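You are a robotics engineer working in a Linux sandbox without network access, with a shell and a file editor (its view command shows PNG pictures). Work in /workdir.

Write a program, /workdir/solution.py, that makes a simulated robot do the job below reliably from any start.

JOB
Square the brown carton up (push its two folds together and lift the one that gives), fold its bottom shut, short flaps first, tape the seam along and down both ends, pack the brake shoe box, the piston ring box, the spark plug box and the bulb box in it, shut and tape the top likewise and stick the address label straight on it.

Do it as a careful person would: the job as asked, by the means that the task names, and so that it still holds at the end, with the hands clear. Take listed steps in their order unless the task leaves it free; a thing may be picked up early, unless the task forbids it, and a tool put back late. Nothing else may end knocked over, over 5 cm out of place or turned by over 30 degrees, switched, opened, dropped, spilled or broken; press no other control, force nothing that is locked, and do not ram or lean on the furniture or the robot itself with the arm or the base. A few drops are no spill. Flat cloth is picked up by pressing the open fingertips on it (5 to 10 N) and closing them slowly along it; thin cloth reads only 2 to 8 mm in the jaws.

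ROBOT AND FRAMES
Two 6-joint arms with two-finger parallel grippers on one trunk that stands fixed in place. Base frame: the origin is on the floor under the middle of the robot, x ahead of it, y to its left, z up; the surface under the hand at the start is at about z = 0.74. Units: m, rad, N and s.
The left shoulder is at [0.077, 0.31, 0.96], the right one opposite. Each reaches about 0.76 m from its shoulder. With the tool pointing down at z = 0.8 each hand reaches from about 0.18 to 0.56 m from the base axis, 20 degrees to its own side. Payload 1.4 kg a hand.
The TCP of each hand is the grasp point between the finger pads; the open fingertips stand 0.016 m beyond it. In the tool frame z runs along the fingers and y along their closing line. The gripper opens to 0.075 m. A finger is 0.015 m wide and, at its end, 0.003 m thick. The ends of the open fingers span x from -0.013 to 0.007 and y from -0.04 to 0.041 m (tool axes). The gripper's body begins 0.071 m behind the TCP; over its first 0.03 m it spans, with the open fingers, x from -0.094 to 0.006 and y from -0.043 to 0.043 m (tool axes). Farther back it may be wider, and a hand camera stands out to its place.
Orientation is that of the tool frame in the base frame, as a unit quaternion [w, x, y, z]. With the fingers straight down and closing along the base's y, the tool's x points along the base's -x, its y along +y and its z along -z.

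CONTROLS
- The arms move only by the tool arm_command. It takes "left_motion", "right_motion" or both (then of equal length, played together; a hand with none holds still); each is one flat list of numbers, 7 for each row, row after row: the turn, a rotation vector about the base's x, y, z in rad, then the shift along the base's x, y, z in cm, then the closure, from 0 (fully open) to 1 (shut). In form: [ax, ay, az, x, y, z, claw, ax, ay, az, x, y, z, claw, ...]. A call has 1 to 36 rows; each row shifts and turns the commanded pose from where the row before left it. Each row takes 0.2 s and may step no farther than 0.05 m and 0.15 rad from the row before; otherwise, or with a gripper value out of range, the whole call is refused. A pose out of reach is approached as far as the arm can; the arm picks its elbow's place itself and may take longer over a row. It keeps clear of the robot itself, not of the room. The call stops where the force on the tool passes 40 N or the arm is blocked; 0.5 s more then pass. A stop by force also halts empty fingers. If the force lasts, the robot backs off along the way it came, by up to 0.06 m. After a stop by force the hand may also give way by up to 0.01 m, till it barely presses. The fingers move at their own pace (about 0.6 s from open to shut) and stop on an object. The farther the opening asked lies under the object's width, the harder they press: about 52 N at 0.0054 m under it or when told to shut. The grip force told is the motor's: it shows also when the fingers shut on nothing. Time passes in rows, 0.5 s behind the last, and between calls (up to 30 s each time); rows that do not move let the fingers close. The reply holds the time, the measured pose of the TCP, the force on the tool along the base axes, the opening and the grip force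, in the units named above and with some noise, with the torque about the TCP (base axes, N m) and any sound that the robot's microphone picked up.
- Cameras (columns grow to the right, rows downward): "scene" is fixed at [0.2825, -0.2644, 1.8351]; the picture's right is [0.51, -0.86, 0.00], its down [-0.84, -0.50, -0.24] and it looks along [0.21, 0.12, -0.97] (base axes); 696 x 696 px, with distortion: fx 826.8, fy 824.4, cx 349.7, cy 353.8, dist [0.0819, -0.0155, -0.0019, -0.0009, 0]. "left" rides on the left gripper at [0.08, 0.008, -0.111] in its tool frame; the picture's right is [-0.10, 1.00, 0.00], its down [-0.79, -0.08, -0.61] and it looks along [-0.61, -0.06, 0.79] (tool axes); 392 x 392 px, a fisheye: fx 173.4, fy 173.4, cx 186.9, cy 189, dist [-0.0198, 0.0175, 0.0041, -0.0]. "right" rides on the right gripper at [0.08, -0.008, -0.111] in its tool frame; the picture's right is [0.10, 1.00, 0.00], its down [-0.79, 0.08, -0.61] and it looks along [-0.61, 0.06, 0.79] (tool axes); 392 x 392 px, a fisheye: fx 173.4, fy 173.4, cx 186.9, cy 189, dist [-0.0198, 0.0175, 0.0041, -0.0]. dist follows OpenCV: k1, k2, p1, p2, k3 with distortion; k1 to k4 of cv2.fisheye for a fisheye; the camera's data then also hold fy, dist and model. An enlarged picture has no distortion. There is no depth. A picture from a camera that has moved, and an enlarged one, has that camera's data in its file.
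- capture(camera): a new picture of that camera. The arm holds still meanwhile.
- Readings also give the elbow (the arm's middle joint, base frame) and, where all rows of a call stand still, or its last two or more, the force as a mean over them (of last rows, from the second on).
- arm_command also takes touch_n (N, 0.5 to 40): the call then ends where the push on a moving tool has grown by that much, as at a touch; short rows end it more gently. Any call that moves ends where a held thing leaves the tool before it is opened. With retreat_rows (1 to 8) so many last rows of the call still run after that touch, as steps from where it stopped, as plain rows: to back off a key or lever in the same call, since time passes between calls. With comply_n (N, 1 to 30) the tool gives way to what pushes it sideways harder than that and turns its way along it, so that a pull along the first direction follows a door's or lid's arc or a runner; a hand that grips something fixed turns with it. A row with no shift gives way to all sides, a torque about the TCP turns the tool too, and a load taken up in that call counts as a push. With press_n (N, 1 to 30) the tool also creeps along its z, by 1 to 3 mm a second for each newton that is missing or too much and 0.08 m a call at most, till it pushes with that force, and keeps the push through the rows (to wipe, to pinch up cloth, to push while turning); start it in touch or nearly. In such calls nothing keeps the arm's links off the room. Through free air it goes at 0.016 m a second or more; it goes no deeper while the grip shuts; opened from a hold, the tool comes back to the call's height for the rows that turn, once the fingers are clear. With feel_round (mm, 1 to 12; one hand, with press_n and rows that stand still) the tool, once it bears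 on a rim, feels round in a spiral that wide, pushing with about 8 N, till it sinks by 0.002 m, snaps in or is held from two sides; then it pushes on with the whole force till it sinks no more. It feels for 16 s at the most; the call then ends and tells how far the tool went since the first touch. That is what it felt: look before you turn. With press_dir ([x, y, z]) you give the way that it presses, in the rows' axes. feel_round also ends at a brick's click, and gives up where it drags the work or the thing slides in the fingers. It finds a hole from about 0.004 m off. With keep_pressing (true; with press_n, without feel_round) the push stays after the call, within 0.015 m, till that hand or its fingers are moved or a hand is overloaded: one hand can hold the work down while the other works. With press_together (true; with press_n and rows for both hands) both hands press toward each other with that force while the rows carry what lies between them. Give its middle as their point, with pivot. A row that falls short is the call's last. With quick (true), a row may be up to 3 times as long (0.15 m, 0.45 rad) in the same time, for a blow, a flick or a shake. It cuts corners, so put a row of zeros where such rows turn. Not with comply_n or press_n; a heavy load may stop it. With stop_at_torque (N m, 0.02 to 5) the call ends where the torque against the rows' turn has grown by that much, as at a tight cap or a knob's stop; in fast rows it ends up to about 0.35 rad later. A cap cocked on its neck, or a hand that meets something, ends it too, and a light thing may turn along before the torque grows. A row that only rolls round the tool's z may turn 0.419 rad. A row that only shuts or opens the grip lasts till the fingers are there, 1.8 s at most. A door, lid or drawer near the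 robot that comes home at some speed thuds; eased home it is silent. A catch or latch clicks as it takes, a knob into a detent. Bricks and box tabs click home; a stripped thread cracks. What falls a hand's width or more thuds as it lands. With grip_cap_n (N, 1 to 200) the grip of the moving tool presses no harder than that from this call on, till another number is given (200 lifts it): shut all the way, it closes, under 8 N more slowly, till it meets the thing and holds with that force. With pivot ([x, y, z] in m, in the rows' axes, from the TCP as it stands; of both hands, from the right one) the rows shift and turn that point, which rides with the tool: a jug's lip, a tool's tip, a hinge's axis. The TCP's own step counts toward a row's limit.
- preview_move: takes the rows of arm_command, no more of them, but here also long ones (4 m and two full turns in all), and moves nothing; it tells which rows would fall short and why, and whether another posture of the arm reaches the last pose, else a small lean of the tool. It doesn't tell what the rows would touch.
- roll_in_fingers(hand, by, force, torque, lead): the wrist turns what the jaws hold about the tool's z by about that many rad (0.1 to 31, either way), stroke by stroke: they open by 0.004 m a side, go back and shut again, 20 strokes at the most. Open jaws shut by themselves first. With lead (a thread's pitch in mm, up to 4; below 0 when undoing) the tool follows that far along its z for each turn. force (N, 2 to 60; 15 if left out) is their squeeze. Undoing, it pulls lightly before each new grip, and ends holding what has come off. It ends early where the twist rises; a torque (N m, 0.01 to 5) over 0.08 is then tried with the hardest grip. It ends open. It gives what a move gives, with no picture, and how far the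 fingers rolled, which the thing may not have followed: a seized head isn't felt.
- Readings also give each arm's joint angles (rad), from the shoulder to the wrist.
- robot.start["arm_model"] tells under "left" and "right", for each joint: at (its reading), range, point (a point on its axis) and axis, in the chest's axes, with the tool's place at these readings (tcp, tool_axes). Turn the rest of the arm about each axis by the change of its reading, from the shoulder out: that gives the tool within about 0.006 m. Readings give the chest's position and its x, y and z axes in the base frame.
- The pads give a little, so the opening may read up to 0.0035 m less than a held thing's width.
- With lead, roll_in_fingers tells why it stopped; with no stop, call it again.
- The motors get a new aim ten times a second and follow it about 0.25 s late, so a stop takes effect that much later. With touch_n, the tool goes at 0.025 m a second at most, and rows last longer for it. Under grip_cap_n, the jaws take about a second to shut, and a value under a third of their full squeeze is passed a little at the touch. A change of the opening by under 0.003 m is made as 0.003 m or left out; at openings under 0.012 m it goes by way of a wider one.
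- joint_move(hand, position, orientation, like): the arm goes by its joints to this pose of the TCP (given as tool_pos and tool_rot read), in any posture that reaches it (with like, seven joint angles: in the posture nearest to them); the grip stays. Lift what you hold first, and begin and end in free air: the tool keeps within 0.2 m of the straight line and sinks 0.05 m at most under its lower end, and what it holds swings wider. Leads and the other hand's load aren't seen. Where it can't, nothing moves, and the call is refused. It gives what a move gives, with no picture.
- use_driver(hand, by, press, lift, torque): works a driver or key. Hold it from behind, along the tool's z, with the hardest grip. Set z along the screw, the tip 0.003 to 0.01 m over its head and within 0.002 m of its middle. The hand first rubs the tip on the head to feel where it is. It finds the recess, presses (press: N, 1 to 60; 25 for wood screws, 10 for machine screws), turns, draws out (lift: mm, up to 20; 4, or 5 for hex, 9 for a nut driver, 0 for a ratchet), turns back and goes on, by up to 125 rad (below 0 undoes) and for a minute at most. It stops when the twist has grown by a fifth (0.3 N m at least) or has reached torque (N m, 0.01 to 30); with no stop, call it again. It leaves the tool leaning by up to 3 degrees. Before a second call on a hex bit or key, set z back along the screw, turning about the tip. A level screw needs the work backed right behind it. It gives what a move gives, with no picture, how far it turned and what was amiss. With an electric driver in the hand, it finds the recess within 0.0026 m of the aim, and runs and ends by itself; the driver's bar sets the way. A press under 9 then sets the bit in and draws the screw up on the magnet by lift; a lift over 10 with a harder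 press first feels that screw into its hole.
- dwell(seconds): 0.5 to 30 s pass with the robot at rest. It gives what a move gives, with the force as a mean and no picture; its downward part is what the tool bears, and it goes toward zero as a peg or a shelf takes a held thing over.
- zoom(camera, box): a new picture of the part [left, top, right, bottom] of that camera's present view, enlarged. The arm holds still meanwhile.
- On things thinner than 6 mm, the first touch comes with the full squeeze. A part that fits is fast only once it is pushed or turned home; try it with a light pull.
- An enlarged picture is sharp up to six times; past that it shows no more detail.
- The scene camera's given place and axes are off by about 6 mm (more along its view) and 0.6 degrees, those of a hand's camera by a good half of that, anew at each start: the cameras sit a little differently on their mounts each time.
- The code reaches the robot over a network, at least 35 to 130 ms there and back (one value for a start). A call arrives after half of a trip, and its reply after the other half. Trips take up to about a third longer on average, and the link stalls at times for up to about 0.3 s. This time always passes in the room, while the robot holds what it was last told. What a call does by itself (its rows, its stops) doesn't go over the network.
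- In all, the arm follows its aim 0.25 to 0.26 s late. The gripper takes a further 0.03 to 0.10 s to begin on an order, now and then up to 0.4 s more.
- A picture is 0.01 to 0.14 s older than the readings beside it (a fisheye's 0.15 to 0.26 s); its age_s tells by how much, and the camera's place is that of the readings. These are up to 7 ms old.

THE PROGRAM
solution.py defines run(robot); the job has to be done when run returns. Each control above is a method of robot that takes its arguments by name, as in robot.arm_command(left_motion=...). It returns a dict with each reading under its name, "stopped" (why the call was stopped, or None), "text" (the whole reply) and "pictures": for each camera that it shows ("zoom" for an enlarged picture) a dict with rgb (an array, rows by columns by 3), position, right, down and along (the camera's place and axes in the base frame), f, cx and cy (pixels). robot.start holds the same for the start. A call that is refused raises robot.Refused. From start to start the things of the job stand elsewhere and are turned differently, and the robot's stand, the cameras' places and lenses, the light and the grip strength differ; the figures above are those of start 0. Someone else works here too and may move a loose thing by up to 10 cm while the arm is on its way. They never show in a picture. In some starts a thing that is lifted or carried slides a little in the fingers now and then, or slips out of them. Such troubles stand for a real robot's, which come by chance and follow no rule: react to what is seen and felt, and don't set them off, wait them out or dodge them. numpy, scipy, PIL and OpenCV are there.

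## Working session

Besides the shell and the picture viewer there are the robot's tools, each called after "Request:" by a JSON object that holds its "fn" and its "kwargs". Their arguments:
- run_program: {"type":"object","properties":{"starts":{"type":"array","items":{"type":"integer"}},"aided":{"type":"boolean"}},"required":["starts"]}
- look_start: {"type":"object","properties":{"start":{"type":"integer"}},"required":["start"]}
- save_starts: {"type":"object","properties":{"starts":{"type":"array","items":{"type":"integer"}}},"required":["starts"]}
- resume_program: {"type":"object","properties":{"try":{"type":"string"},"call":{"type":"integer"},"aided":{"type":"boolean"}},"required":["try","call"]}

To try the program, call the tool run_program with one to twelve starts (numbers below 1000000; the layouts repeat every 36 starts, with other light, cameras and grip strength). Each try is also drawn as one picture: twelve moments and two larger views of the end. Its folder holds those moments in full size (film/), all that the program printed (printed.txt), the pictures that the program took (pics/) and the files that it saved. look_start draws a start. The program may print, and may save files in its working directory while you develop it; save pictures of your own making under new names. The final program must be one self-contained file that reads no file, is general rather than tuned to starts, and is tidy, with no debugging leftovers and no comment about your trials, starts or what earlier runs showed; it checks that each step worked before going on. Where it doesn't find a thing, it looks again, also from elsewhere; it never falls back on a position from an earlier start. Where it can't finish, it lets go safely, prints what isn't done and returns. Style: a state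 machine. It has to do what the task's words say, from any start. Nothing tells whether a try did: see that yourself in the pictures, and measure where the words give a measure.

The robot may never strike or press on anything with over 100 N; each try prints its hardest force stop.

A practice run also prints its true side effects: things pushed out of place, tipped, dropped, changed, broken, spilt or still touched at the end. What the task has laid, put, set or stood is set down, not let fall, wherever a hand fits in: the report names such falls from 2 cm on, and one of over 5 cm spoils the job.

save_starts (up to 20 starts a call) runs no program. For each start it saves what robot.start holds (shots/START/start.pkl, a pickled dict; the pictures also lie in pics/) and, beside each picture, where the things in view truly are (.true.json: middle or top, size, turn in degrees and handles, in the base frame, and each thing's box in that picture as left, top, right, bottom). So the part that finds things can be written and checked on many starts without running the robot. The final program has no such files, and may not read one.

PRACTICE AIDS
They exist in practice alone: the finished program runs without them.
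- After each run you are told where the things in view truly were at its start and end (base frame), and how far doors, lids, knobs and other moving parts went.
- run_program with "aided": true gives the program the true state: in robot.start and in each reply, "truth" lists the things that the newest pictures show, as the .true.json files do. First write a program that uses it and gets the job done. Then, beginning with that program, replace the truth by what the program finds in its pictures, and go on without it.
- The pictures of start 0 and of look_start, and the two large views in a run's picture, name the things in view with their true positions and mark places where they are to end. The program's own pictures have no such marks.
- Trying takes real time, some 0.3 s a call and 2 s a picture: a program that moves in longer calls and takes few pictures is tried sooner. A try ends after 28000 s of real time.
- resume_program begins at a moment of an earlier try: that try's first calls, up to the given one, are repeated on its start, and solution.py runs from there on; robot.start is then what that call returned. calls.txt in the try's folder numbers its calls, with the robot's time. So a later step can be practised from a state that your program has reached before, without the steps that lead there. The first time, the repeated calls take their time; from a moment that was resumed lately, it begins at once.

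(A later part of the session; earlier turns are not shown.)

```bash
cd /workdir && cat plan.py
```

```text
from arm import *
from itertools import product

# --------------------------------------------------------------------------
# The things
# --------------------------------------------------------------------------
LONG, SHORT, WALL = 0.24, 0.17, 0.1014      # the carton between its creases
CARD, FLAP = 0.0035, 0.086
OUTSIDE = vec(SHORT + 2 * CARD, LONG + 2 * CARD, WALL + 2 * CARD)
UPRIGHT, UPSIDE_DOWN = TABLE + CARD + WALL, TABLE + FLAP + WALL     # heights of the upper creases
SIDES = ('left', 'right', 'near', 'far')
SHUT_FLAPS = dict.fromkeys(SIDES, 90.0)
ITEMS = {'brake shoe box': vec(0.115, 0.055, 0.036), 'piston ring box': vec(0.058, 0.056, 0.020),
         'spark plug box': vec(0.085, 0.026, 0.024), 'bulb box': vec(0.075, 0.040, 0.038)}
LABEL, FEEDER = vec(0.114, 0.076, 0.0), vec(0.118, 0.12, 0.075)
LABEL_FREE = 0.098                          # of its length stands out of the pinch
GUN = vec(0.307, 0.125, 0.058)              # lying on its side, x from the handle to the roller
HANDLE, ROLLER = vec(-0.056, -0.0175, -0.002), vec(0.142, -0.052, 0.0)
HUB = vec(0.037, 0.008, 0.025)
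HANDLE_WIDTH, ROLLER_RADIUS, HUB_RADIUS = 0.023, 0.012, 0.037


class Tube:
    """The carton lying on a long wall, flat or opened; f runs through it, away from the robot."""

    def __init__(self, xy, yaw, angle, shut=False):
        self.c, self.yaw, self.angle = vec(xy[0], xy[1], TABLE), yaw, angle
        self.shut = shut              # at its far end
        self.f, self.a, _ = rot(Z, yaw).T

    def moved(self, xy, yaw):
        return Tube(xy, yaw, self.angle, self.shut)

    def bent(self, angle):
        """At another angle, with its middle where it was."""
        return Tube(self.c + SHORT / 2 * (cos(angle) - cos(self.angle)) * self.a, self.yaw, angle, self.shut)

    def stop(self):
        """The fold that stays on the table."""
        return self.c + (LONG / 2 + 0.001) * self.a

    def fold(self, angle, length=SHORT + 0.004):
        """The fold that rises."""
        return self.c - LONG / 2 * self.a + length * (sin(angle) * Z - cos(angle) * self.a)

    def blocks(self):
        rising = self.fold(self.angle, SHORT + CARD * sin(self.angle))
        folds = [self.stop(), self.fold(0, 0), rising, rising + LONG * self.a]
        cut = FLAP * self.shut
        walls = [Block((p + q) / 2 + CARD / 2 * Z - cut / 2 * self.f, (WALL + 2 * flap - cut, CARD, norm(q - p)),
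                       frame(q - p, self.f))
                 for p, q, flap in zip(folds, folds[1:] + folds[:1], (FLAP, FLAP - 0.004) * 2)]
        bottom = Block(np.mean(folds, axis=0) + WALL / 2 * self.f, (CARD, LONG, SHORT), rot(Z, self.yaw))
        return walls + [bottom] * self.shut


class Box:
    """The carton standing; f is its forward axis, a runs along the seam to the left."""

    def __init__(self, xy, yaw, rim, angle=None):
        self.c, self.yaw, self.rim = vec(xy[0], xy[1], rim), yaw, rim
        self.R = rot(Z, yaw)
        self.f, self.a, _ = self.R.T
        self.angle = dict(angle or dict.fromkeys(SIDES, 0.0))     # of the upper flaps, inward

    def moved(self, xy, yaw):
        return Box(xy, yaw, self.rim, self.angle)

    def out(self, side):
        return {'left': self.a, 'right': -self.a, 'near': -self.f, 'far': self.f}[side]

    def crease(self, side):
        if side in ('near', 'far'):
            return self.c + SHORT / 2 * self.out(side)
        return self.c + LONG / 2 * self.out(side) - 0.004 * Z

    def axes(self, side, angle):
        """The way a flap runs from its crease, and its outward normal."""
        out = self.out(side)
        return cos(angle) * Z - sin(angle) * out, cos(angle) * out + sin(angle) * Z

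    def on(self, side, angle, reach, off=0.0):
        along, normal = self.axes(side, angle)
        return self.crease(side) + reach * along + (CARD + off) * normal

    def blocks(self):
        blocks = []
        for side, angle in self.angle.items():
            out, crease = self.out(side), self.crease(side)
            across, width = np.cross(Z, out), LONG if side in ('near', 'far') else SHORT
            along, normal = self.axes(side, angle)
            height = crease[2] - TABLE
            blocks += [Block(crease + CARD / 2 * out - height / 2 * Z, (CARD, width, height),
                             np.column_stack([out, across, Z])),
                       Block(self.on(side, angle, FLAP / 2, -CARD / 2), (CARD, width, FLAP),
                             np.column_stack([normal, across, along]))]
        return blocks + [Block(self.c - WALL * Z, (SHORT, LONG, CARD), self.R)] * (self.rim < UPSIDE_DOWN)


def lying(xy, yaw, size, under=TABLE):
    return Block(vec(xy[0], xy[1], under + size[2] / 2), size, rot(Z, yaw))


# --------------------------------------------------------------------------
# How the hands go about each step
# --------------------------------------------------------------------------
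def resting(hand):
    """Places for an idle hand, farther and farther out of the way."""
    return [Aim(vec(x, y * hand.side, 1.0), tool(azimuth * hand.side, tilt), hand.aim.grip) for x, y, azimuth, tilt
            in ((0.22, 0.5, 50, 30), (0.13, 0.57, 75, 30), (0.06, 0.7, 90, 50), (-0.12, 0.66, 116, 50))]


def postures(hand, middle, blocks, seed):
    """Poses as unlike as can be from which the hand's camera sees a point, in a handy order."""
    ways = np.random.default_rng(seed).uniform((0.28, -0.1, 0.88, -90, 0, -100), (0.56, 0.3, 1.0, 90, 65, 100), (2500, 6))
    p, R = ways[:, :3] * (1, hand.side, 1), np.array([tool(*way[3:]) for way in ways])
    q, sight = hand.solve(p, R), middle - p + 0.11 * R[..., 2]
    seen = (sight * (R @ (-0.3, 0, 0.95))).sum(1) > 0.9 * np.linalg.norm(sight, axis=1)
    q = q[seen & (scores(hand, p, R) > 0.9) & (hand.gaps(q, blocks, 0.075) > 0.04)]
    chosen, order = [q[0]], [hand.q]
    while len(chosen) < 9:
        chosen.append(q[np.argmax(np.linalg.norm(q[:, None] - chosen, axis=-1).min(1))])
    while chosen:
        order.append(chosen.pop(np.argmin([norm(angles - order[-1]) for angles in chosen])))
    return [hand.aim_at(angles, OPEN) for angles in order[1:]]


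def slanted(toward, forward, x):
    """Fingers down, leaning by (direction, degrees) two ways."""
    return frame(-Z + sum(np.tan(np.radians(lean)) * way for way, lean in (toward, forward)), x)


def from_side(side, lean, flip=1):
    """Fingers down, leaning in from a side; the camera is on that side unless flipped."""
    return frame(-cos(lean) * Z - sin(lean) * side, flip * (cos(lean) * side - sin(lean) * Z))


def squeeze(tube, angle, force, leans, stance):
    """Both fingertips press the folds toward each other."""
    along, left_forward, right_forward = stance
    stop, fold = tube.stop() + along * tube.f, tube.fold(angle) + along * tube.f
    return (Aim(stop + 0.003 * tube.a, slanted((-tube.a, leans[0]), (tube.f, left_forward), -tube.f), SHUT,
                push=-0.88 * force * tube.a - (2 + force / 7) * Z),
            Aim(fold, slanted((tube.a, leans[1]), (tube.f, right_forward), -tube.f), SHUT,
                push=force * unit(stop - fold) - 2 * Z * (angle < 1)))


def bend(tube, angle, along, sideways, down):
    """The back of the right hand's finger bears on the risen fold."""
    lean = np.interp(angle, (60, 90, 115), (0, -24, -46))
    corner = tube.fold(angle) + along * tube.f - 0.003 * (sin(angle) * tube.a + cos(angle) * Z)
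    return Aim(corner, slanted((tube.a, lean), (tube.f, 11), -tube.f), SHUT, sideways * tube.a - down * Z,
               vec(-0.002, 0.0045, 0.005))


def roll_up(tube, box, far_end, slant, along):
    """The left hand holds the near upper flap of a lying carton and rolls it over its far edge."""
    half = OUTSIDE[0] / 2
    edge, crease = vec(far_end, 0, -half), vec(-WALL / 2, 0, half - CARD / 2)
    held = vec(0.016 - FLAP, along, 0)
    grip = frame(heading(-slant), -heading(-slant - 90))
    first, last = tube.c + far_end * tube.f, box.c * (1, 1, 0) + TABLE * Z - half * box.f
    aims, late = [], far_end < FLAP
    for pitch, share, lift, lead in ((0, 0, 0, 0), (10, 0.1, 4, 8), (22, 0.5, 8, 10), (34, 0.9, 6, 12), (45, 1, 0, 12),
                                     (57, 1, -4, 10), (70, 1, -4, 2), (80, 1, -2, -4), (90, 1, 0, -8)):
        share = min(1, pitch / 70) if late else share
        R = rot(Z, tube.yaw + share * (box.yaw - tube.yaw)) @ rot(Y, pitch)
        flap = R @ rot(Y, lead)
        point = first + share * (last - first) + lift / 1000 * Z + R @ (crease - edge) + flap @ held
        aims.append(Aim(point, flap @ rot(Y, 12 * (pitch == 0)) @ grip, SHUT, at=ZERO))
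    return aims


def spring(side, angle):
    """The moment with which a crease resists."""
    return (0.15 + 0.25 * np.radians(angle)) * (1.4 if side in ('near', 'far') else 1)


def push_flap(box, side, angle, R, width, reach=0.064, share=1.0, at=TIP):
    return Aim(box.on(side, angle, reach, 0.003), R, closure(width), at=at,
               push=-share * spring(side, angle) / reach * box.axes(side, angle)[1])


def fold_short(box, side, angle):
    """The left hand's open fingertips keep the carton from turning; the right hand's are shut."""
    def planned(*values):
        return np.interp(angle, (0, 30, 60, 90, 120), values)

    share = planned(1, 1, 0.9, 0.7, 0.6)
    if side == 'left':
        return push_flap(box, side, angle, from_side(box.a, planned(52, 48, 42, 33, 26)), 0.06, share=share)
    R = (rot(box.a, -planned(38, 36, 30, 18, 15)) @ from_side(-box.a, planned(45, 43, 38, 22, 12))
         @ rot(Z, planned(35, 40, 45, 38, 20)))
    return push_flap(box, side, angle, R, 0.0, share=share)


def pinch_near(box, angle):
    """The left hand holds the near flap by its left end."""
    along = box.axes('near', angle)[0]
    return Aim(box.on('near', angle, 0.05, -CARD / 2) + 0.1 * box.a,
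               frame(-cos(63) * along - sin(63) * box.a, -along), SHUT, at=ZERO)


def bar(box):
    """The slope of the right hand's fingers lies across both short flaps."""
    return Aim(box.c + 0.012 * box.a + 0.035 * box.f - 0.003 * Z, rot(Z, -5) @ from_side(-box.a, 44, -1), SHUT,
               at=vec(-0.045, 0, -0.018))


def shove_near(box, angle):
    return push_flap(box, 'near', angle, from_side(-box.f, 35), 0.05, 0.06, 0.6).by(-0.03 * box.a)


def hook_far(box, angle):
    """The left hand's outer finger draws the far flap down."""
    width = np.interp(angle, [0, 30], [0.075, 0.045])
    z = unit(-Z - np.tan(np.radians(40)) * box.a + np.tan(np.radians(np.interp(angle, [0, 70], [15, 0]))) * box.f)
    y = unit(box.f - z * (z @ box.f))
    sign = np.sign(np.cross(y, z) @ box.a)
    R = np.column_stack([sign * np.cross(y, z), sign * y, z])
    return push_flap(box, 'far', angle, R, width, 0.063, 0.9, vec(-0.002, sign * width / 2, 0.016)).by(
        0.078 * box.a - 0.002 * box.axes('far', angle)[1])


def hold_seam(box):
    """The left hand has a fingertip on each long flap."""
    return Aim(box.c + 0.072 * box.a + (CARD + 0.002) * Z, from_side(box.a, 37), closure(0.045), push=-15 * Z)


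def gun_grip(lean, aside, flip):
    """The tool's axes in the gun's."""
    return rot(X, aside) @ frame(sin(lean) * X - cos(lean) * Z, flip * X)


TAPE_GRIP = gun_grip(18, -5, 1)
CARRY_GRIPS = [gun_grip(lean, aside, -1) for lean, aside in ((10, 0), (20, 0), (30, 0), (30, -10), (40, -10))]
GUN_REST = lying(vec(0.37, -0.53, 0) - rot(Z, 42) @ HANDLE, 42, GUN)
GUN_BALLS = ((vec(0.037, 0.008, 0), 0.058), (ROLLER, 0.025), (vec(0.1, -0.03, 0), 0.03), (vec(-0.13, -0.018, 0), 0.016))


def on_handle(gun, grip):
    return Aim(gun.centre + gun.R @ HANDLE, gun.R @ grip, closure(0.06), at=ZERO)


def roller(box, along, height, lean, push=ZERO):
    """The gun's roller is at a place on the line of the seam, the height counted from the lid."""
    x, y = -cos(48 - lean) * box.a - sin(48 - lean) * Z, cos(48 - lean) * Z - sin(48 - lean) * box.a
    return Aim(box.c + along * box.a + (CARD + height) * Z, np.column_stack([x, y, np.cross(x, y)]) @ TAPE_GRIP,
               SHUT, push, TAPE_GRIP.T @ (ROLLER - HANDLE))


def straddle(hand, boxes, corner, blocks):
    """The ways in which the open fingers can straddle an upright edge of the carton in each of its poses."""
    choices = []
    for flip, lean in product((1, -1), (0, 10, 20, 30)):
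        aims = []
        for box in boxes:
            out, edge = unit(box.R @ corner), box.R @ (corner * OUTSIDE / 2)
            point = box.c + edge - 0.022 * out + (CARD - 0.024) * Z
            slope, across = np.tan(np.radians(lean)) * unit((point - hand.base) * (1, 1, 0)), np.cross(Z, out)
            aims.append(Aim(point, frame(slope - 0.5 * across * (slope @ across) - Z, flip * out), closure(0.06),
                            push=-3.5 * unit(edge)))
        merit = min(ease(hand, [aims[i], aims[i].by(0.04 * Z - 0.02 * unit(aims[i].push))], blocks + [
            Block(boxes[i].c - 0.06 * Z, (SHORT - 0.03, LONG - 0.03, 0.1), boxes[i].R)]) for i in (0, -1))
        choices.append((min(merit, ease(hand, aims), 0.8) - lean / 150, aims, np.array([hand.angles(aim) for aim in aims])))
    return choices


def turning(hands, box, xy, turn, blocks):
    """The aims by which both hands carry two opposite corners through as much of a turn as they can."""
    choices = []
    for step, side in product({min(abs(turn), most) for most in (85, 70, 55, 40, 25)}, (1, -1)):
        there = xy if step == abs(turn) else vec(xy[0], min(xy[1], -0.11))
        boxes = [box.moved(box.c[:2] + k * (there - box.c[:2]), box.yaw + k * step * np.sign(turn))
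                 for k in np.linspace(0, 1, 5)]
        corner = vec(side, 1, 0)
        corner *= np.sign(boxes[2].R @ (corner * OUTSIDE) @ heading(125))
        merit, left, right = max(
            ((min(one[0], two[0], hands[0].apart(one[2], two[2]).min() / 0.06 - 0.5) + (one[0] + two[0]) / 50, one[1], two[1])
             for one, two in product(*(straddle(hand, boxes, hand.side * corner, blocks) for hand in hands))),
            key=lambda choice: choice[0])
        choices.append((min(merit, 0.35) + 0.02 * merit + (step + 30 * (step == abs(turn))) / 800,
                        merit, left, right, boxes[-1]))
    return max(choices, key=lambda choice: choice[0])[1:]


def tipping(hand, box, forward):
    """A hand has a pad on an end wall and its other finger on the near wall while the carton tips forward."""
    out, inset, rise, height = hand.side * box.a, 0.04, 0.025, 0.127
    first = box.c * (1, 1, 0) + (inset - OUTSIDE[0] / 2) * box.f
    last = box.c * (1, 1, 0) + forward * box.f
    aims = []
    for share in np.linspace(0, 1, 7):
        tipped = rot(box.a, 90 * share)
        lever = tipped @ ((inset - OUTSIDE[0]) * box.f + height * Z)
        y = tipped @ unit(np.sqrt(0.075 ** 2 - inset ** 2 - rise ** 2) * out + inset * box.f - rise * Z)
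        pitch = 50 + 36 * share
        z = cos(pitch) * box.f - sin(pitch) * Z
        z = unit(z - out * (z @ y) / (out @ y))
        point = first + share * (last - first) + (TABLE + lever[2] + 0.004 * sin(180 * share)) * Z
        aims.append(Aim(point + OUTSIDE[1] / 2 * out - 0.0375 * y, frame(z, hand.side * np.cross(y, z)), OPEN))
    return aims


class Grasp:
    """A way to hold an item from above, told in axes that lie level with x along the jaws' slot."""

    def __init__(self, item, quarter, skew, tilt, lean, along):
        self.size = item.size[[1, 0, 2]] if quarter % 2 else item.size
        length, self.width, height = self.size
        self.R = rot(X, lean) @ tool(0, tilt)
        self.grip = closure(self.width / cos(skew) + 0.028)
        lowest = 0.004 + opening(self.grip) / 2 * abs(sin(lean)) + 0.005 * sin(tilt)
        self.offset = vec(along * length, 0, max(lowest, height - 0.028) + 0.016 * cos(tilt))
        self.yaw = bearing(item.R[:, 0]) + 90 * quarter
        self.pick = self.at(item.centre, self.yaw, item.centre[2] - height / 2)
        self.pick.R = rot(Z, skew) @ self.pick.R
        self.fits = (self.width / cos(skew) + 0.015 * abs(sin(skew)) < 0.063
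                     and lowest + self.width / 2 * abs(sin(lean)) < height - 0.01)
        self.cost = abs(skew) / 80 + abs(lean) / 60 + abs(along) + (tilt / 70) ** 2

    def at(self, xy, yaw, under):
        """The hand's aim with the item standing at a place."""
        return Aim(vec(xy[0], xy[1], under) + rot(Z, yaw) @ self.offset, rot(Z, yaw) @ self.R, self.grip, at=ZERO)

    def balls(self):
        radius = norm(self.size[1:]) / 2
        return np.array([[*(self.R.T @ (vec(x, 0, self.size[2] / 2) - self.offset)), radius]
                         for x in vec(-0.4, 0, 0.4) * self.size[0]])


def grasps(hand, item, blocks, tilts, leans=(0,), alongs=(0,)):
    """The grasps that the hand can reach, the best first, each with its merit."""
    every = [Grasp(item, *way) for way in product(range(4), (0, 8, -8, 18, -18, 28, -28), tilts, leans, alongs)
             if item.size[1 - way[0] % 2] < 0.06]
    every = [grasp for grasp in every if grasp.fits]
    if not every:
        return []
    p, R = np.array([grasp.pick.point for grasp in every]), np.array([grasp.pick.R for grasp in every])
    width = opening(every[0].grip)
    merits = np.minimum(scores(hand, p, R, blocks, width, TABLE - 0.012), scores(hand, p + 0.07 * Z, R))
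    rated = [(min(merit, 0.7) - grasp.cost, grasp) for merit, grasp in zip(merits, every) if merit > 0.2]
    return sorted(rated, key=lambda pair: -pair[0])


def entry(grasp, box, along, row, under):
    """The way of a held item from above the flaps down into the carton."""
    low = grasp.at(box.c + along * box.a + row * box.f, box.yaw - 90, under).but(grip=SHUT)
    top = box.rim + FLAP - under
    return [low.by(up * Z - inward * row * box.f, R=rot(box.f, -raised) @ low.R)
            for up, inward, raised in ((top + 0.04, 0.7, 22), (top - 0.03, 0.7, 8), (top - 0.09, 0.6, 0), (0.045, 0, 0), (0, 0, 0))]


def label_grip(skew, flip):
    """The tool's axes in those of the label's pinched end."""
    return rot(Z, skew) @ frame(X, flip * Y)


def peeling(label, pitch, grip):
    """The left hand comes to the end of the label that stands out from the feeder, pinches it and lifts it."""
    way = label.R[:, 0]
    pinch = Aim(label.centre - (LABEL_FREE - LABEL[0] / 2) * way, label.R @ rot(Y, pitch) @ grip, closure(0.024))
    return [pinch.by(0.004 * Z - 0.035 * way), pinch] + [
        pinch.by(ahead * way + up * Z, grip=SHUT) for ahead, up in ((0.002, 0.02), (0.01, 0.045), (0.02, 0.11))]


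def label_place(box):
    """The label's place on the near half of the lid, with x to the right."""
    return Block(box.c - 0.042 * box.f + CARD * Z, LABEL, box.R @ rot(Z, -90))


def lay_label(place, grip):
    """The way down on which the label's free end lands first and the rest follows it, kept straight."""
    way = place.R[:, 0]
    return [Aim(place.centre + (LABEL[0] / 2 - np.sqrt(LABEL_FREE ** 2 - min(height, 0.045) ** 2)) * way + height * Z,
                place.R @ rot(Y, pitch) @ grip, SHUT) for height, pitch in
            ((0.08, 14), (0.065, 14), (0.045, 14), (0.03, 17), (0.015, 22), (0.005, 27))]


def hold_corner(box):
    """The left hand bears on the lid beside the label."""
    return Aim(box.c + 0.105 * box.a + 0.06 * box.f + (CARD + 0.002) * Z, from_side(box.a, 45), closure(0.02), push=-10 * Z)


def dab(place, along, across=0.0, push=ZERO):
    """The right hand's shut fingertips are on the label."""
    return Aim(place.centre + place.R @ (along, across, 0), place.R @ slanted((-X, 22), (Y, 10), -Y), SHUT, push)


def dabbing(place, along, across=0.0):
    aim = dab(place, along, across)
    return [aim.by(0.012 * Z), aim, aim.but(push=-7 * Z)]
```

```bash
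cd /workdir && cat arm.py
```

```text
from contextlib import suppress

import numpy as np
from scipy.spatial.transform import Rotation

# --------------------------------------------------------------------------
# Geometry
# --------------------------------------------------------------------------
X, Y, Z = np.eye(3)
ZERO = np.zeros(3)
TABLE = 0.74


class Trouble(Exception):
    """A step did not work out."""


def vec(*numbers):
    return np.array(numbers, float)


def norm(v):
    return float(np.linalg.norm(v))


def unit(v):
    return np.asarray(v, float) / norm(v)


def sin(degrees):
    return np.sin(np.radians(degrees))


def cos(degrees):
    return np.cos(np.radians(degrees))


def wrap(degrees, period=360.0):
    return (degrees + period / 2) % period - period / 2


def heading(degrees):
    return vec(cos(degrees), sin(degrees), 0)


def bearing(v):
    return float(np.degrees(np.arctan2(v[1], v[0])))


def about(axis, radians):
    """The matrix of a turn about a unit axis, or a stack of them for many angles."""
    x, y, z = axis
    k = np.array([[0, -z, y], [z, 0, -x], [-y, x, 0]])
    radians = np.asarray(radians)[..., None, None]
    return np.eye(3) + np.sin(radians) * k + (1 - np.cos(radians)) * (k @ k)


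def rot(axis, degrees):
    return about(unit(axis), np.radians(degrees))


def turned(rotvec):
    return about(unit(rotvec), norm(rotvec)) if norm(rotvec) > 1e-12 else np.eye(3)


def rotvec(matrix):
    return Rotation.from_matrix(matrix).as_rotvec()


def frame(z, x):
    """The axes whose z is given and whose x lies as near to x as it can."""
    z = unit(z)
    x = unit(x - z * (x @ z))
    return np.column_stack([x, np.cross(z, x), z])


def tool(azimuth, tilt, roll=0.0):
    """Fingers down, raised by tilt toward azimuth and rolled about themselves."""
    return rot(Z, azimuth) @ rot(Y, -tilt) @ frame(-Z, -X) @ rot(Z, roll)


class Block:
    """A box in the room."""

    def __init__(self, centre, size, R=np.eye(3)):
        self.centre, self.size, self.R = np.asarray(centre, float), np.asarray(size, float), R

    def distance(self, points):
        d = abs((points - self.centre) @ self.R) - self.size / 2
        return np.linalg.norm(np.maximum(d, 0), axis=-1) + np.minimum(d.max(-1), 0)

    def moved(self, centre, turn=np.eye(3)):
        return Block(centre, self.size, turn @ self.R)


# --------------------------------------------------------------------------
# The arms
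# --------------------------------------------------------------------------
JOINT_LOW = vec(-2.583, -1.536, 0.30, -1.536, 0.035, -2.059)
JOINT_HIGH = vec(3.019, 2.059, 3.054, 1.536, 3.107, 2.059)
STIFFNESS = vec(80, 80, 80, 10, 10, 10)                    # N m / rad
DEAD_BAND = vec(0.006, 0.019, 0.017, 0.018, 0.013, 0.012)  # rad, from friction
DROOP = vec(0, -0.003, -0.003, 0, 0, 0)                    # rad
SOFTNESS = 0.003                                           # m / N, roughly
MOST_GIVE = 0.112                                          # a command farther off counts as blocked
TIP = vec(-0.002, 0, 0.016)                                # the fingertips, tool axes
OPEN, SHUT = 0.0, 1.0
FINGER_BALLS = np.array(    # x, y, z, radius in tool axes, with the jaws shut
    [(x, side * r, z, r) for side in (1, -1)
     for x, z, r in ((-0.003, 0.011, 0.004), (-0.004, -0.008, 0.007), (-0.003, -0.035, 0.009),
                     (-0.035, -0.025, 0.007), (-0.065, -0.055, 0.007))])
HAND_BALLS = np.array(
    [(x, y, z, 0.008) for x in (-0.088, -0.044, 0.0) for y in (-0.037, 0, 0.037) for z in (-0.078, -0.098)]
    + [(0.03, 0, -0.125, 0.012), (0.055, 0, -0.125, 0.014), (0.08, 0, -0.111, 0.02),
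       (-0.044, 0, -0.125, 0.035), (-0.044, 0, -0.166, 0.038), (-0.044, 0, -0.2, 0.038)])
BULK_BALLS = np.array(      # the hand as the robot sees it when it keeps its arms apart
    [(-0.009, 0, -0.009, 0.012), (-0.015, 0, -0.048, 0.034), (-0.037, 0, -0.09, 0.062),
     (-0.048, 0, -0.166, 0.066), (0.071, 0, -0.097, 0.026)])
NOTHING = np.zeros((0, 4))
BODY = [Block((0, 0, 0.72), (0.31, 0.84, 0.3)), Block((-0.02, 0, 1.1), (0.12, 0.12, 0.6)),
        Block((0.05, 0.3, 0.92), (0.13, 0.13, 0.2)), Block((0.05, -0.3, 0.92), (0.13, 0.13, 0.2))]


def closure(width):
    return float(np.clip(1 - width / 0.075, 0, 1))


def opening(grip):
    return 0.075 * (1 - grip)


class Chain:
    """The kinematics of an arm. Its flaws are the joints' offsets, and the shift and the turn of its base."""

    def __init__(self, side, flaws=np.zeros(12)):
        self.side, self.offsets = side, flaws[:6]
        self.base, self.stance = vec(0.06, 0.3 * side, 0.96) + flaws[6:9], turned(flaws[9:12])

    def chain(self, q):
        """Position and axes of the tool, and each joint's point and axis (for one q or many)."""
        s = self.side
        steps = ((0.02, 0, 0), (0, 0, 0.264), (0.245, 0, 0.06), (0.074, 0, 0),
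                 (0, 0, 0), (0.1663, 0, -0.044))
        axes = (-s * Z, Y, Y, Y, s * Z, -s * X)
        q = q + self.offsets - vec(0, 0, np.pi / 2, 0, np.pi / 2, 0)
        p, R, points, ways = self.base + 0 * q[..., :3], self.stance, [], []
        for i, (axis, step) in enumerate(zip(axes, steps)):
            R = R @ about(axis, q[..., i])
            points.append(p)
            ways.append(R @ axis)
            p = p + R @ step
        return p, R @ np.column_stack([-Z, Y, X]), np.stack(points, -2), np.stack(ways, -2)

    def solve(self, p, R):
        """Joint angles for one pose or many, limits aside; too far a pose gives a stretched arm."""
        x, z = R[..., 0] @ self.stance, R[..., 2] @ self.stance
        d = (p - self.base) @ self.stance - 0.1663 * z - 0.044 * x
        azimuth = np.arctan2(d[..., 1], d[..., 0])
        out = about(Z, azimuth) @ X
        aside = np.clip(z[..., 1] * out[..., 0] - z[..., 0] * out[..., 1], -1, 1)
        pitch = np.arctan2(-z[..., 2], (z * out).sum(-1))
        r, h = (d * out).sum(-1) - 0.02 - 0.074 * np.cos(pitch), d[..., 2] + 0.074 * np.sin(pitch)
        upper, fore = 0.264, np.hypot(0.245, 0.06)
        bend = np.arccos(np.clip((r * r + h * h - upper ** 2 - fore ** 2) / (2 * upper * fore), -1, 1))
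        q2 = np.arctan2(r, h) - np.arctan2(fore * np.sin(bend), upper + fore * np.cos(bend))
        q3 = bend + np.arctan2(0.06, 0.245)
        q4 = wrap(pitch - q2 - q3 + np.pi / 2, 2 * np.pi)
        q5 = np.pi / 2 + self.side * np.arcsin(aside)
        x0 = -np.sin(pitch)[..., None] * out - np.cos(pitch)[..., None] * Z
        q6 = -self.side * np.arctan2((x * np.cross(z, x0)).sum(-1), (x * x0).sum(-1))
        return np.stack([-self.side * azimuth, q2, q3, q4, q5, q6], -1) - self.offsets


class Hand(Chain):
    """One arm as it truly is, with what it was last told and what it reads."""

    def __init__(self, name):
        super().__init__(1 if name == 'left' else -1)
        self.name = name
        self.told = Chain(self.side)  # the arm as the robot takes it to be
        self.q = None                 # joint angles as read
        self.width = None             # opening as read
        self.sent = None              # commanded position and axes
        self.aim = None               # where it is meant to be
        self.sense = np.zeros(6)      # the way each joint last slid
        self.trim = np.zeros(6)       # learnt correction of the command
        self.load = (0.0, ZERO)       # weight and centre of what it carries
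        self.carried = NOTHING        # balls that stand in for what it carries
        self.other = None

    def amend(self, flaws):
        q = self.angles(self.aim)
        super().__init__(self.side, flaws)
        self.aim = self.aim_at(q, self.aim.grip)

    def placed(self, q, own, radii):
        """Centres and radii of the hand's own balls and of eight that stand in for the arm."""
        p, R, joints, _ = self.chain(q)
        shoulder, elbow, wrist, beyond = (joints[..., i:i + 1, :] for i in (1, 2, 3, 4))
        upper = shoulder + vec(0.45, 0.75)[:, None] * (elbow - shoulder)
        fore = elbow + vec(0, 0.25, 0.5, 0.75, 1)[:, None] * (wrist - elbow)
        centres = p[..., None, :] + own[:, :3] @ np.swapaxes(R, -1, -2)
        return np.concatenate([centres, upper, fore, (wrist + beyond) / 2], -2), np.r_[own[:, 3], radii]

    def balls(self, q, width):
        fingers = FINGER_BALLS + np.outer(np.sign(FINGER_BALLS[:, 1]), vec(0, width / 2, 0, 0))
        return self.placed(q, np.vstack([fingers, HAND_BALLS, self.carried]), (0.05, 0.05, 0.05, 0.045, 0.04, 0.04, 0.04, 0.04))

    def apart(self, q, other_q):
        """The gap between the two arms."""
        (centres, radii), (others, their_radii) = (
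            hand.placed(angles, np.vstack([BULK_BALLS, hand.carried]), (0.07, 0.07, 0.045, 0.056, 0.054, 0.05, 0.04, 0.06))
            for hand, angles in ((self, q), (self.other, other_q)))
        distances = np.linalg.norm(centres[..., :, None, :] - others[..., None, :, :], axis=-1)
        return (distances - radii[:, None] - their_radii).min((-1, -2))

    def each_gap(self, q, blocks, width, floor=TABLE, alone=False):
        """The gaps to the floor, to each part of the robot and to each block, for one q or many."""
        centres, radii = self.balls(q, width)
        gaps = [(centres[..., 2] - radii).min(-1) - floor] + ([] if alone else [self.apart(q, self.other.q) - 0.025])
        gaps += [(part.distance(centres[..., :-8, :]) - radii[:-8]).min(-1) - 0.01 for part in BODY]
        return np.stack(gaps + [(block.distance(centres) - radii).min(-1) for block in blocks], -1)

    def gaps(self, *args, **options):
        return self.each_gap(*args, **options).min(-1)

    def route(self, goal, blocks, margin=0.03):
        """Joint angles by way of which the arm gets to the goal with room to spare."""
        ends = np.array([self.angles(self.aim), self.angles(goal)])
        width = max(self.width, opening(goal.grip if goal.grip is not None else self.aim.grip))
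        at_ends = self.each_gap(ends, blocks, width)
        chance = np.random.default_rng(0)
        best, spread = ends[0] + vec(1, 2)[:, None] / 3 * (ends[1] - ends[0]), 0.0
        for spread in (0.0, 0.25, 0.5, 0.25, 0.12):
            vias = best + spread * chance.normal(size=(100 if spread else 1, 2, 6)) * vec(1, 1, 1, 1, 1, 0.4)
            vias = np.clip(np.concatenate([best[None], vias]), JOINT_LOW + 0.05, JOINT_HIGH - 0.05)
            knots = np.concatenate([0 * vias[:, :1] + ends[0], vias, 0 * vias[:, :1] + ends[1]], 1)
            q = np.concatenate([np.linspace(knots[:, i], knots[:, i + 1], 9, axis=1) for i in range(3)], 1)
            strides = np.linalg.norm(np.diff(q, axis=1, prepend=q[:, :1]) * vec(4, 4, 4, 2, 2, 1) / 10, axis=-1)
            gone = np.cumsum(strides, 1)[..., None]
            wanted = np.minimum(margin, np.minimum(at_ends[0] + 0.2 * gone, at_ends[1] + 0.2 * (gone[:, -1:] - gone)))
            lack = np.maximum(wanted - self.each_gap(q, blocks, width) - 0.003, 0).max((1, 2))
            pick = np.argmin(gone[:, -1, 0] + 50 * lack)
            best = vias[pick]
            if spread == 0 and lack[pick] == 0:
                break
        if lack[pick] > margin:
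            raise Trouble('there is no free way for the %s hand' % self.name)
        return best

    def aim_at(self, q, grip=None):
        p, R = self.chain(q)[:2]
        return Aim(p + R @ TIP, R, grip)

    def angles(self, aim):
        return self.solve(aim.point - aim.R @ aim.at, aim.R)

    def command(self, aim):
        """The joint command under which the soft arm holds this aim, friction aside."""
        q = self.angles(aim)
        p, R, points, ways = self.chain(q)
        weight, centre = self.load
        torque = (np.cross(aim.point - points, aim.push) + aim.twist
                  + np.cross(p + R @ centre - points, weight * Z))
        give = (torque * ways).sum(1) / STIFFNESS
        return q + give * min(1, MOST_GIVE / (norm(self.chain(q + give)[0] - p) + 1e-9)) + DROOP

    @property
    def R(self):
        return self.chain(self.q)[1]

    def point(self, at=TIP):
        """Where a point that rides with the tool is."""
        p, R = self.chain(self.q)[:2]
        return p + R @ at


class Aim:
    """A pose of a hand, given by the place of the tool's point `at`, and its push there."""

    def __init__(self, point, R, grip=None, push=ZERO, at=TIP, twist=ZERO):
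        self.point, self.R, self.grip = np.asarray(point, float), R, grip
        self.push, self.at, self.twist = push, at, twist

    def but(self, **changes):
        return Aim(**{**vars(self), **changes})

    def by(self, shift, **changes):
        return self.but(point=self.point + shift, **changes)

    def about(self, at):
        """The same pose, told by another point of the tool."""
        point = self.point + self.R @ (at - self.at)
        return self.but(point=point, at=at, twist=self.twist + np.cross(self.point - point, self.push))

    def toward(self, other, share):
        a = self.about(other.at)
        mixed = {k: getattr(a, k) + share * (getattr(other, k) - getattr(a, k))
                 for k in ('point', 'push', 'twist')}
        return other.but(R=turned(share * rotvec(other.R @ a.R.T)) @ a.R, **mixed)


class Arms:
    """Moves both hands along lists of aims, making up for their softness and friction."""

    def __init__(self, robot):
        self.robot = robot
        self.rips = 0                 # how often tape has been heard coming off the roll
        self.left, self.right = self.hands = Hand('left'), Hand('right')
        self.left.other, self.right.other = self.right, self.left
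        self.read(robot.start)
        for hand in self.hands:
            self.restart(hand, OPEN)

    def read(self, reply):
        self.rips += sum(line.count('rip') for line in reply.get('text', '').splitlines() if line.startswith('heard'))
        for hand in self.hands:
            if hand.name + '_tool_pos' in reply:
                w, x, y, z = reply[hand.name + '_tool_rot']
                hand.q = hand.told.solve(np.array(reply[hand.name + '_tool_pos']),
                                         Rotation.from_quat([x, y, z, w]).as_matrix())
                hand.width = reply[hand.name + '_gripper_width']
        return reply

    @staticmethod
    def restart(hand, grip):
        """Takes up from where a stop has left the hand."""
        hand.sent = hand.told.chain(hand.q)[:2]
        hand.aim = Aim(hand.point(), hand.R, grip)
        hand.sense, hand.trim = np.zeros(6), np.zeros(6)

    def move(self, left=None, right=None, speed=0.12, rate=40.0, hold=0, free=0, **options):
        """Each hand goes through its aims, both in step (m/s, degrees/s); the first `free` by the joints."""
        plans = {hand: aims if isinstance(aims, list) else [aims]
                 for hand, aims in zip(self.hands, (left, right)) if aims is not None}
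        steps = {hand: [] for hand in plans}
        for i in range(max(map(len, plans.values()))):
            legs = {}
            for hand, aims in plans.items():
                a, b = steps[hand][-1] if i else hand.aim, aims[min(i, len(aims) - 1)]
                legs[hand] = a, b.but(grip=a.grip) if b.grip is None else b
            count = max(self.rows_for(a, b, speed, rate) for a, b in legs.values())
            for hand, (a, b) in legs.items():
                qa, qb = hand.angles(a), hand.angles(b)
                for share in np.arange(1, count + 1) / count:
                    step = a.toward(b, share)
                    if i < free:
                        p, step.R = hand.chain(qa + share * (qb - qa))[:2]
                        step.point = p + step.R @ step.at
                    steps[hand].append(step)
        commands = {hand: self.commands(hand, steps[hand]) for hand in plans}
        self.play({hand: c + c[-1:] * hold for hand, c in commands.items()}, **options)

    @staticmethod
    def rows_for(a, b, speed, rate):
        a = a.about(b.at)
        seconds = max(norm(b.point - a.point + SOFTNESS * (b.push - a.push)) / speed,
                      np.degrees(norm(rotvec(b.R @ a.R.T))) / rate, norm(b.push - a.push) / 15)
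        return max(1, int(np.ceil(seconds / 0.2 - 1e-6)))

    @staticmethod
    def commands(hand, steps):
        """Joint commands that lead each joint by its dead band the way it is to slide."""
        commands, before = [], hand.angles(hand.aim)
        for step in steps:
            q = hand.angles(step)
            hand.sense = np.clip(hand.sense + (q - before) / 0.002, -1, 1)
            commands.append((hand.command(step) + hand.sense * DEAD_BAND + hand.trim, step.grip))
            before = q
        hand.aim = steps[-1]
        return commands

    def play(self, commands, **options):
        rows = {hand: [] for hand in commands}
        for entries in zip(*commands.values()):
            shifts = {}
            for hand, (q, grip) in zip(commands, entries):
                p, R = hand.told.chain(np.clip(q, JOINT_LOW + 0.004, JOINT_HIGH - 0.004))[:2]
                shifts[hand] = rotvec(R @ hand.sent[1].T), p - hand.sent[0], grip
                hand.sent = p, R
            parts = 1 + int(max(max(norm(turn) / 0.145, norm(shift) / 0.048) for turn, shift, _ in shifts.values()))
            for hand, (turn, shift, grip) in shifts.items():
                rows[hand] += [[*(turn / parts), *(100 * shift / parts), grip]] * parts
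        short = set()
        for first in range(0, len(next(iter(rows.values()))), 36):
            motions = {hand.name + '_motion': [float(x) for row in rows[hand][first:first + 36] for x in row]
                       for hand in rows}
            reply = self.read(self.robot.arm_command(**motions, **options))
            if reply['stopped']:
                for hand in rows:
                    self.restart(hand, motions[hand.name + '_motion'][-1])
                raise Trouble('a move was cut short: ' + reply['stopped'][:110])
            short |= {hand for hand in rows if hand.name + ' hand out of reach' in reply['text']}
        for hand in short:
            self.anchor(hand, reply)
        for hand in short:
            if norm(hand.point(hand.aim.at) - hand.aim.point) > 0.035 or norm(hand.aim.push) > 0:
                self.restart(hand, hand.aim.grip)
                raise Trouble('the %s hand does not get to its aim' % hand.name)

    def anchor(self, hand, reply):
        """A command that fell short lies somewhere unknown, so it is set anew to where the hand is."""
        hand.sent = hand.told.chain(hand.q)[:2]
        position, orientation, like = (list(reply[hand.name + key]) for key in ('_tool_pos', '_tool_rot', '_joint angles'))
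        with suppress(self.robot.Refused):
            self.read(self.robot.joint_move(hand=hand.name, position=position, orientation=orientation, like=like))

    @staticmethod
    def learn(*hands, gain=0.8):
        """Adds what a hand still lacks of its aim to its further commands."""
        for hand in hands:
            hand.trim = hand.trim + gain * (hand.angles(hand.aim) - hand.q)

    def settle(self, *hands):
        """In free air, takes out what is left between the aim and the readings."""
        commands = {}
        self.wait(0.5)
        for hand in hands:
            error = hand.angles(hand.aim) - hand.q
            hand.sense = np.where(abs(error) > 0.15 * DEAD_BAND, np.sign(error), hand.sense)
            hand.trim = hand.trim + error
            commands[hand] = [(hand.command(hand.aim) + hand.sense * DEAD_BAND + hand.trim, hand.aim.grip)] * 2
        self.play(commands)

    def go(self, hand, *aims, **options):
        self.move(**{hand.name: list(aims)}, **options)

    def travel(self, hand, goal, blocks, *then, **options):
        """Round the blocks to the goal, and from there straight on through further aims."""
        vias = [hand.aim_at(q, goal.grip) for q in hand.route(goal, blocks)]
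        self.go(hand, *vias, goal, *then, free=3, **{'speed': 0.25, 'rate': 60, **options})

    def shift(self, hand, by, **options):
        self.go(hand, hand.aim.by(by), **options)

    def wait(self, seconds):
        self.read(self.robot.dwell(seconds=seconds))

    def grip(self, hand, grip, **options):
        self.go(hand, hand.aim.but(grip=grip), hold=3, **options)


def scores(hand, p, R, blocks=(), width=0.0, floor=-1.0):
    """For each pose: 1 where the joints and the hand have all the room they need, below 0 where they have none."""
    q = hand.solve(p, R)
    joints = np.degrees(np.minimum(q - JOINT_LOW, JOINT_HIGH - q).min(-1)) / 20
    free = hand.gaps(q, blocks, width, floor, alone=True) / 0.015
    return np.minimum(np.minimum(joints, free), 1) + 0.05 * np.minimum(joints, 2)


def ease(hand, aims, blocks=()):
    """The worst score among the aims."""
    p, R = np.array([aim.point - aim.R @ aim.at for aim in aims]), np.array([aim.R for aim in aims])
    return float(scores(hand, p, R, blocks, max(opening(aim.grip) for aim in aims)).min())
```

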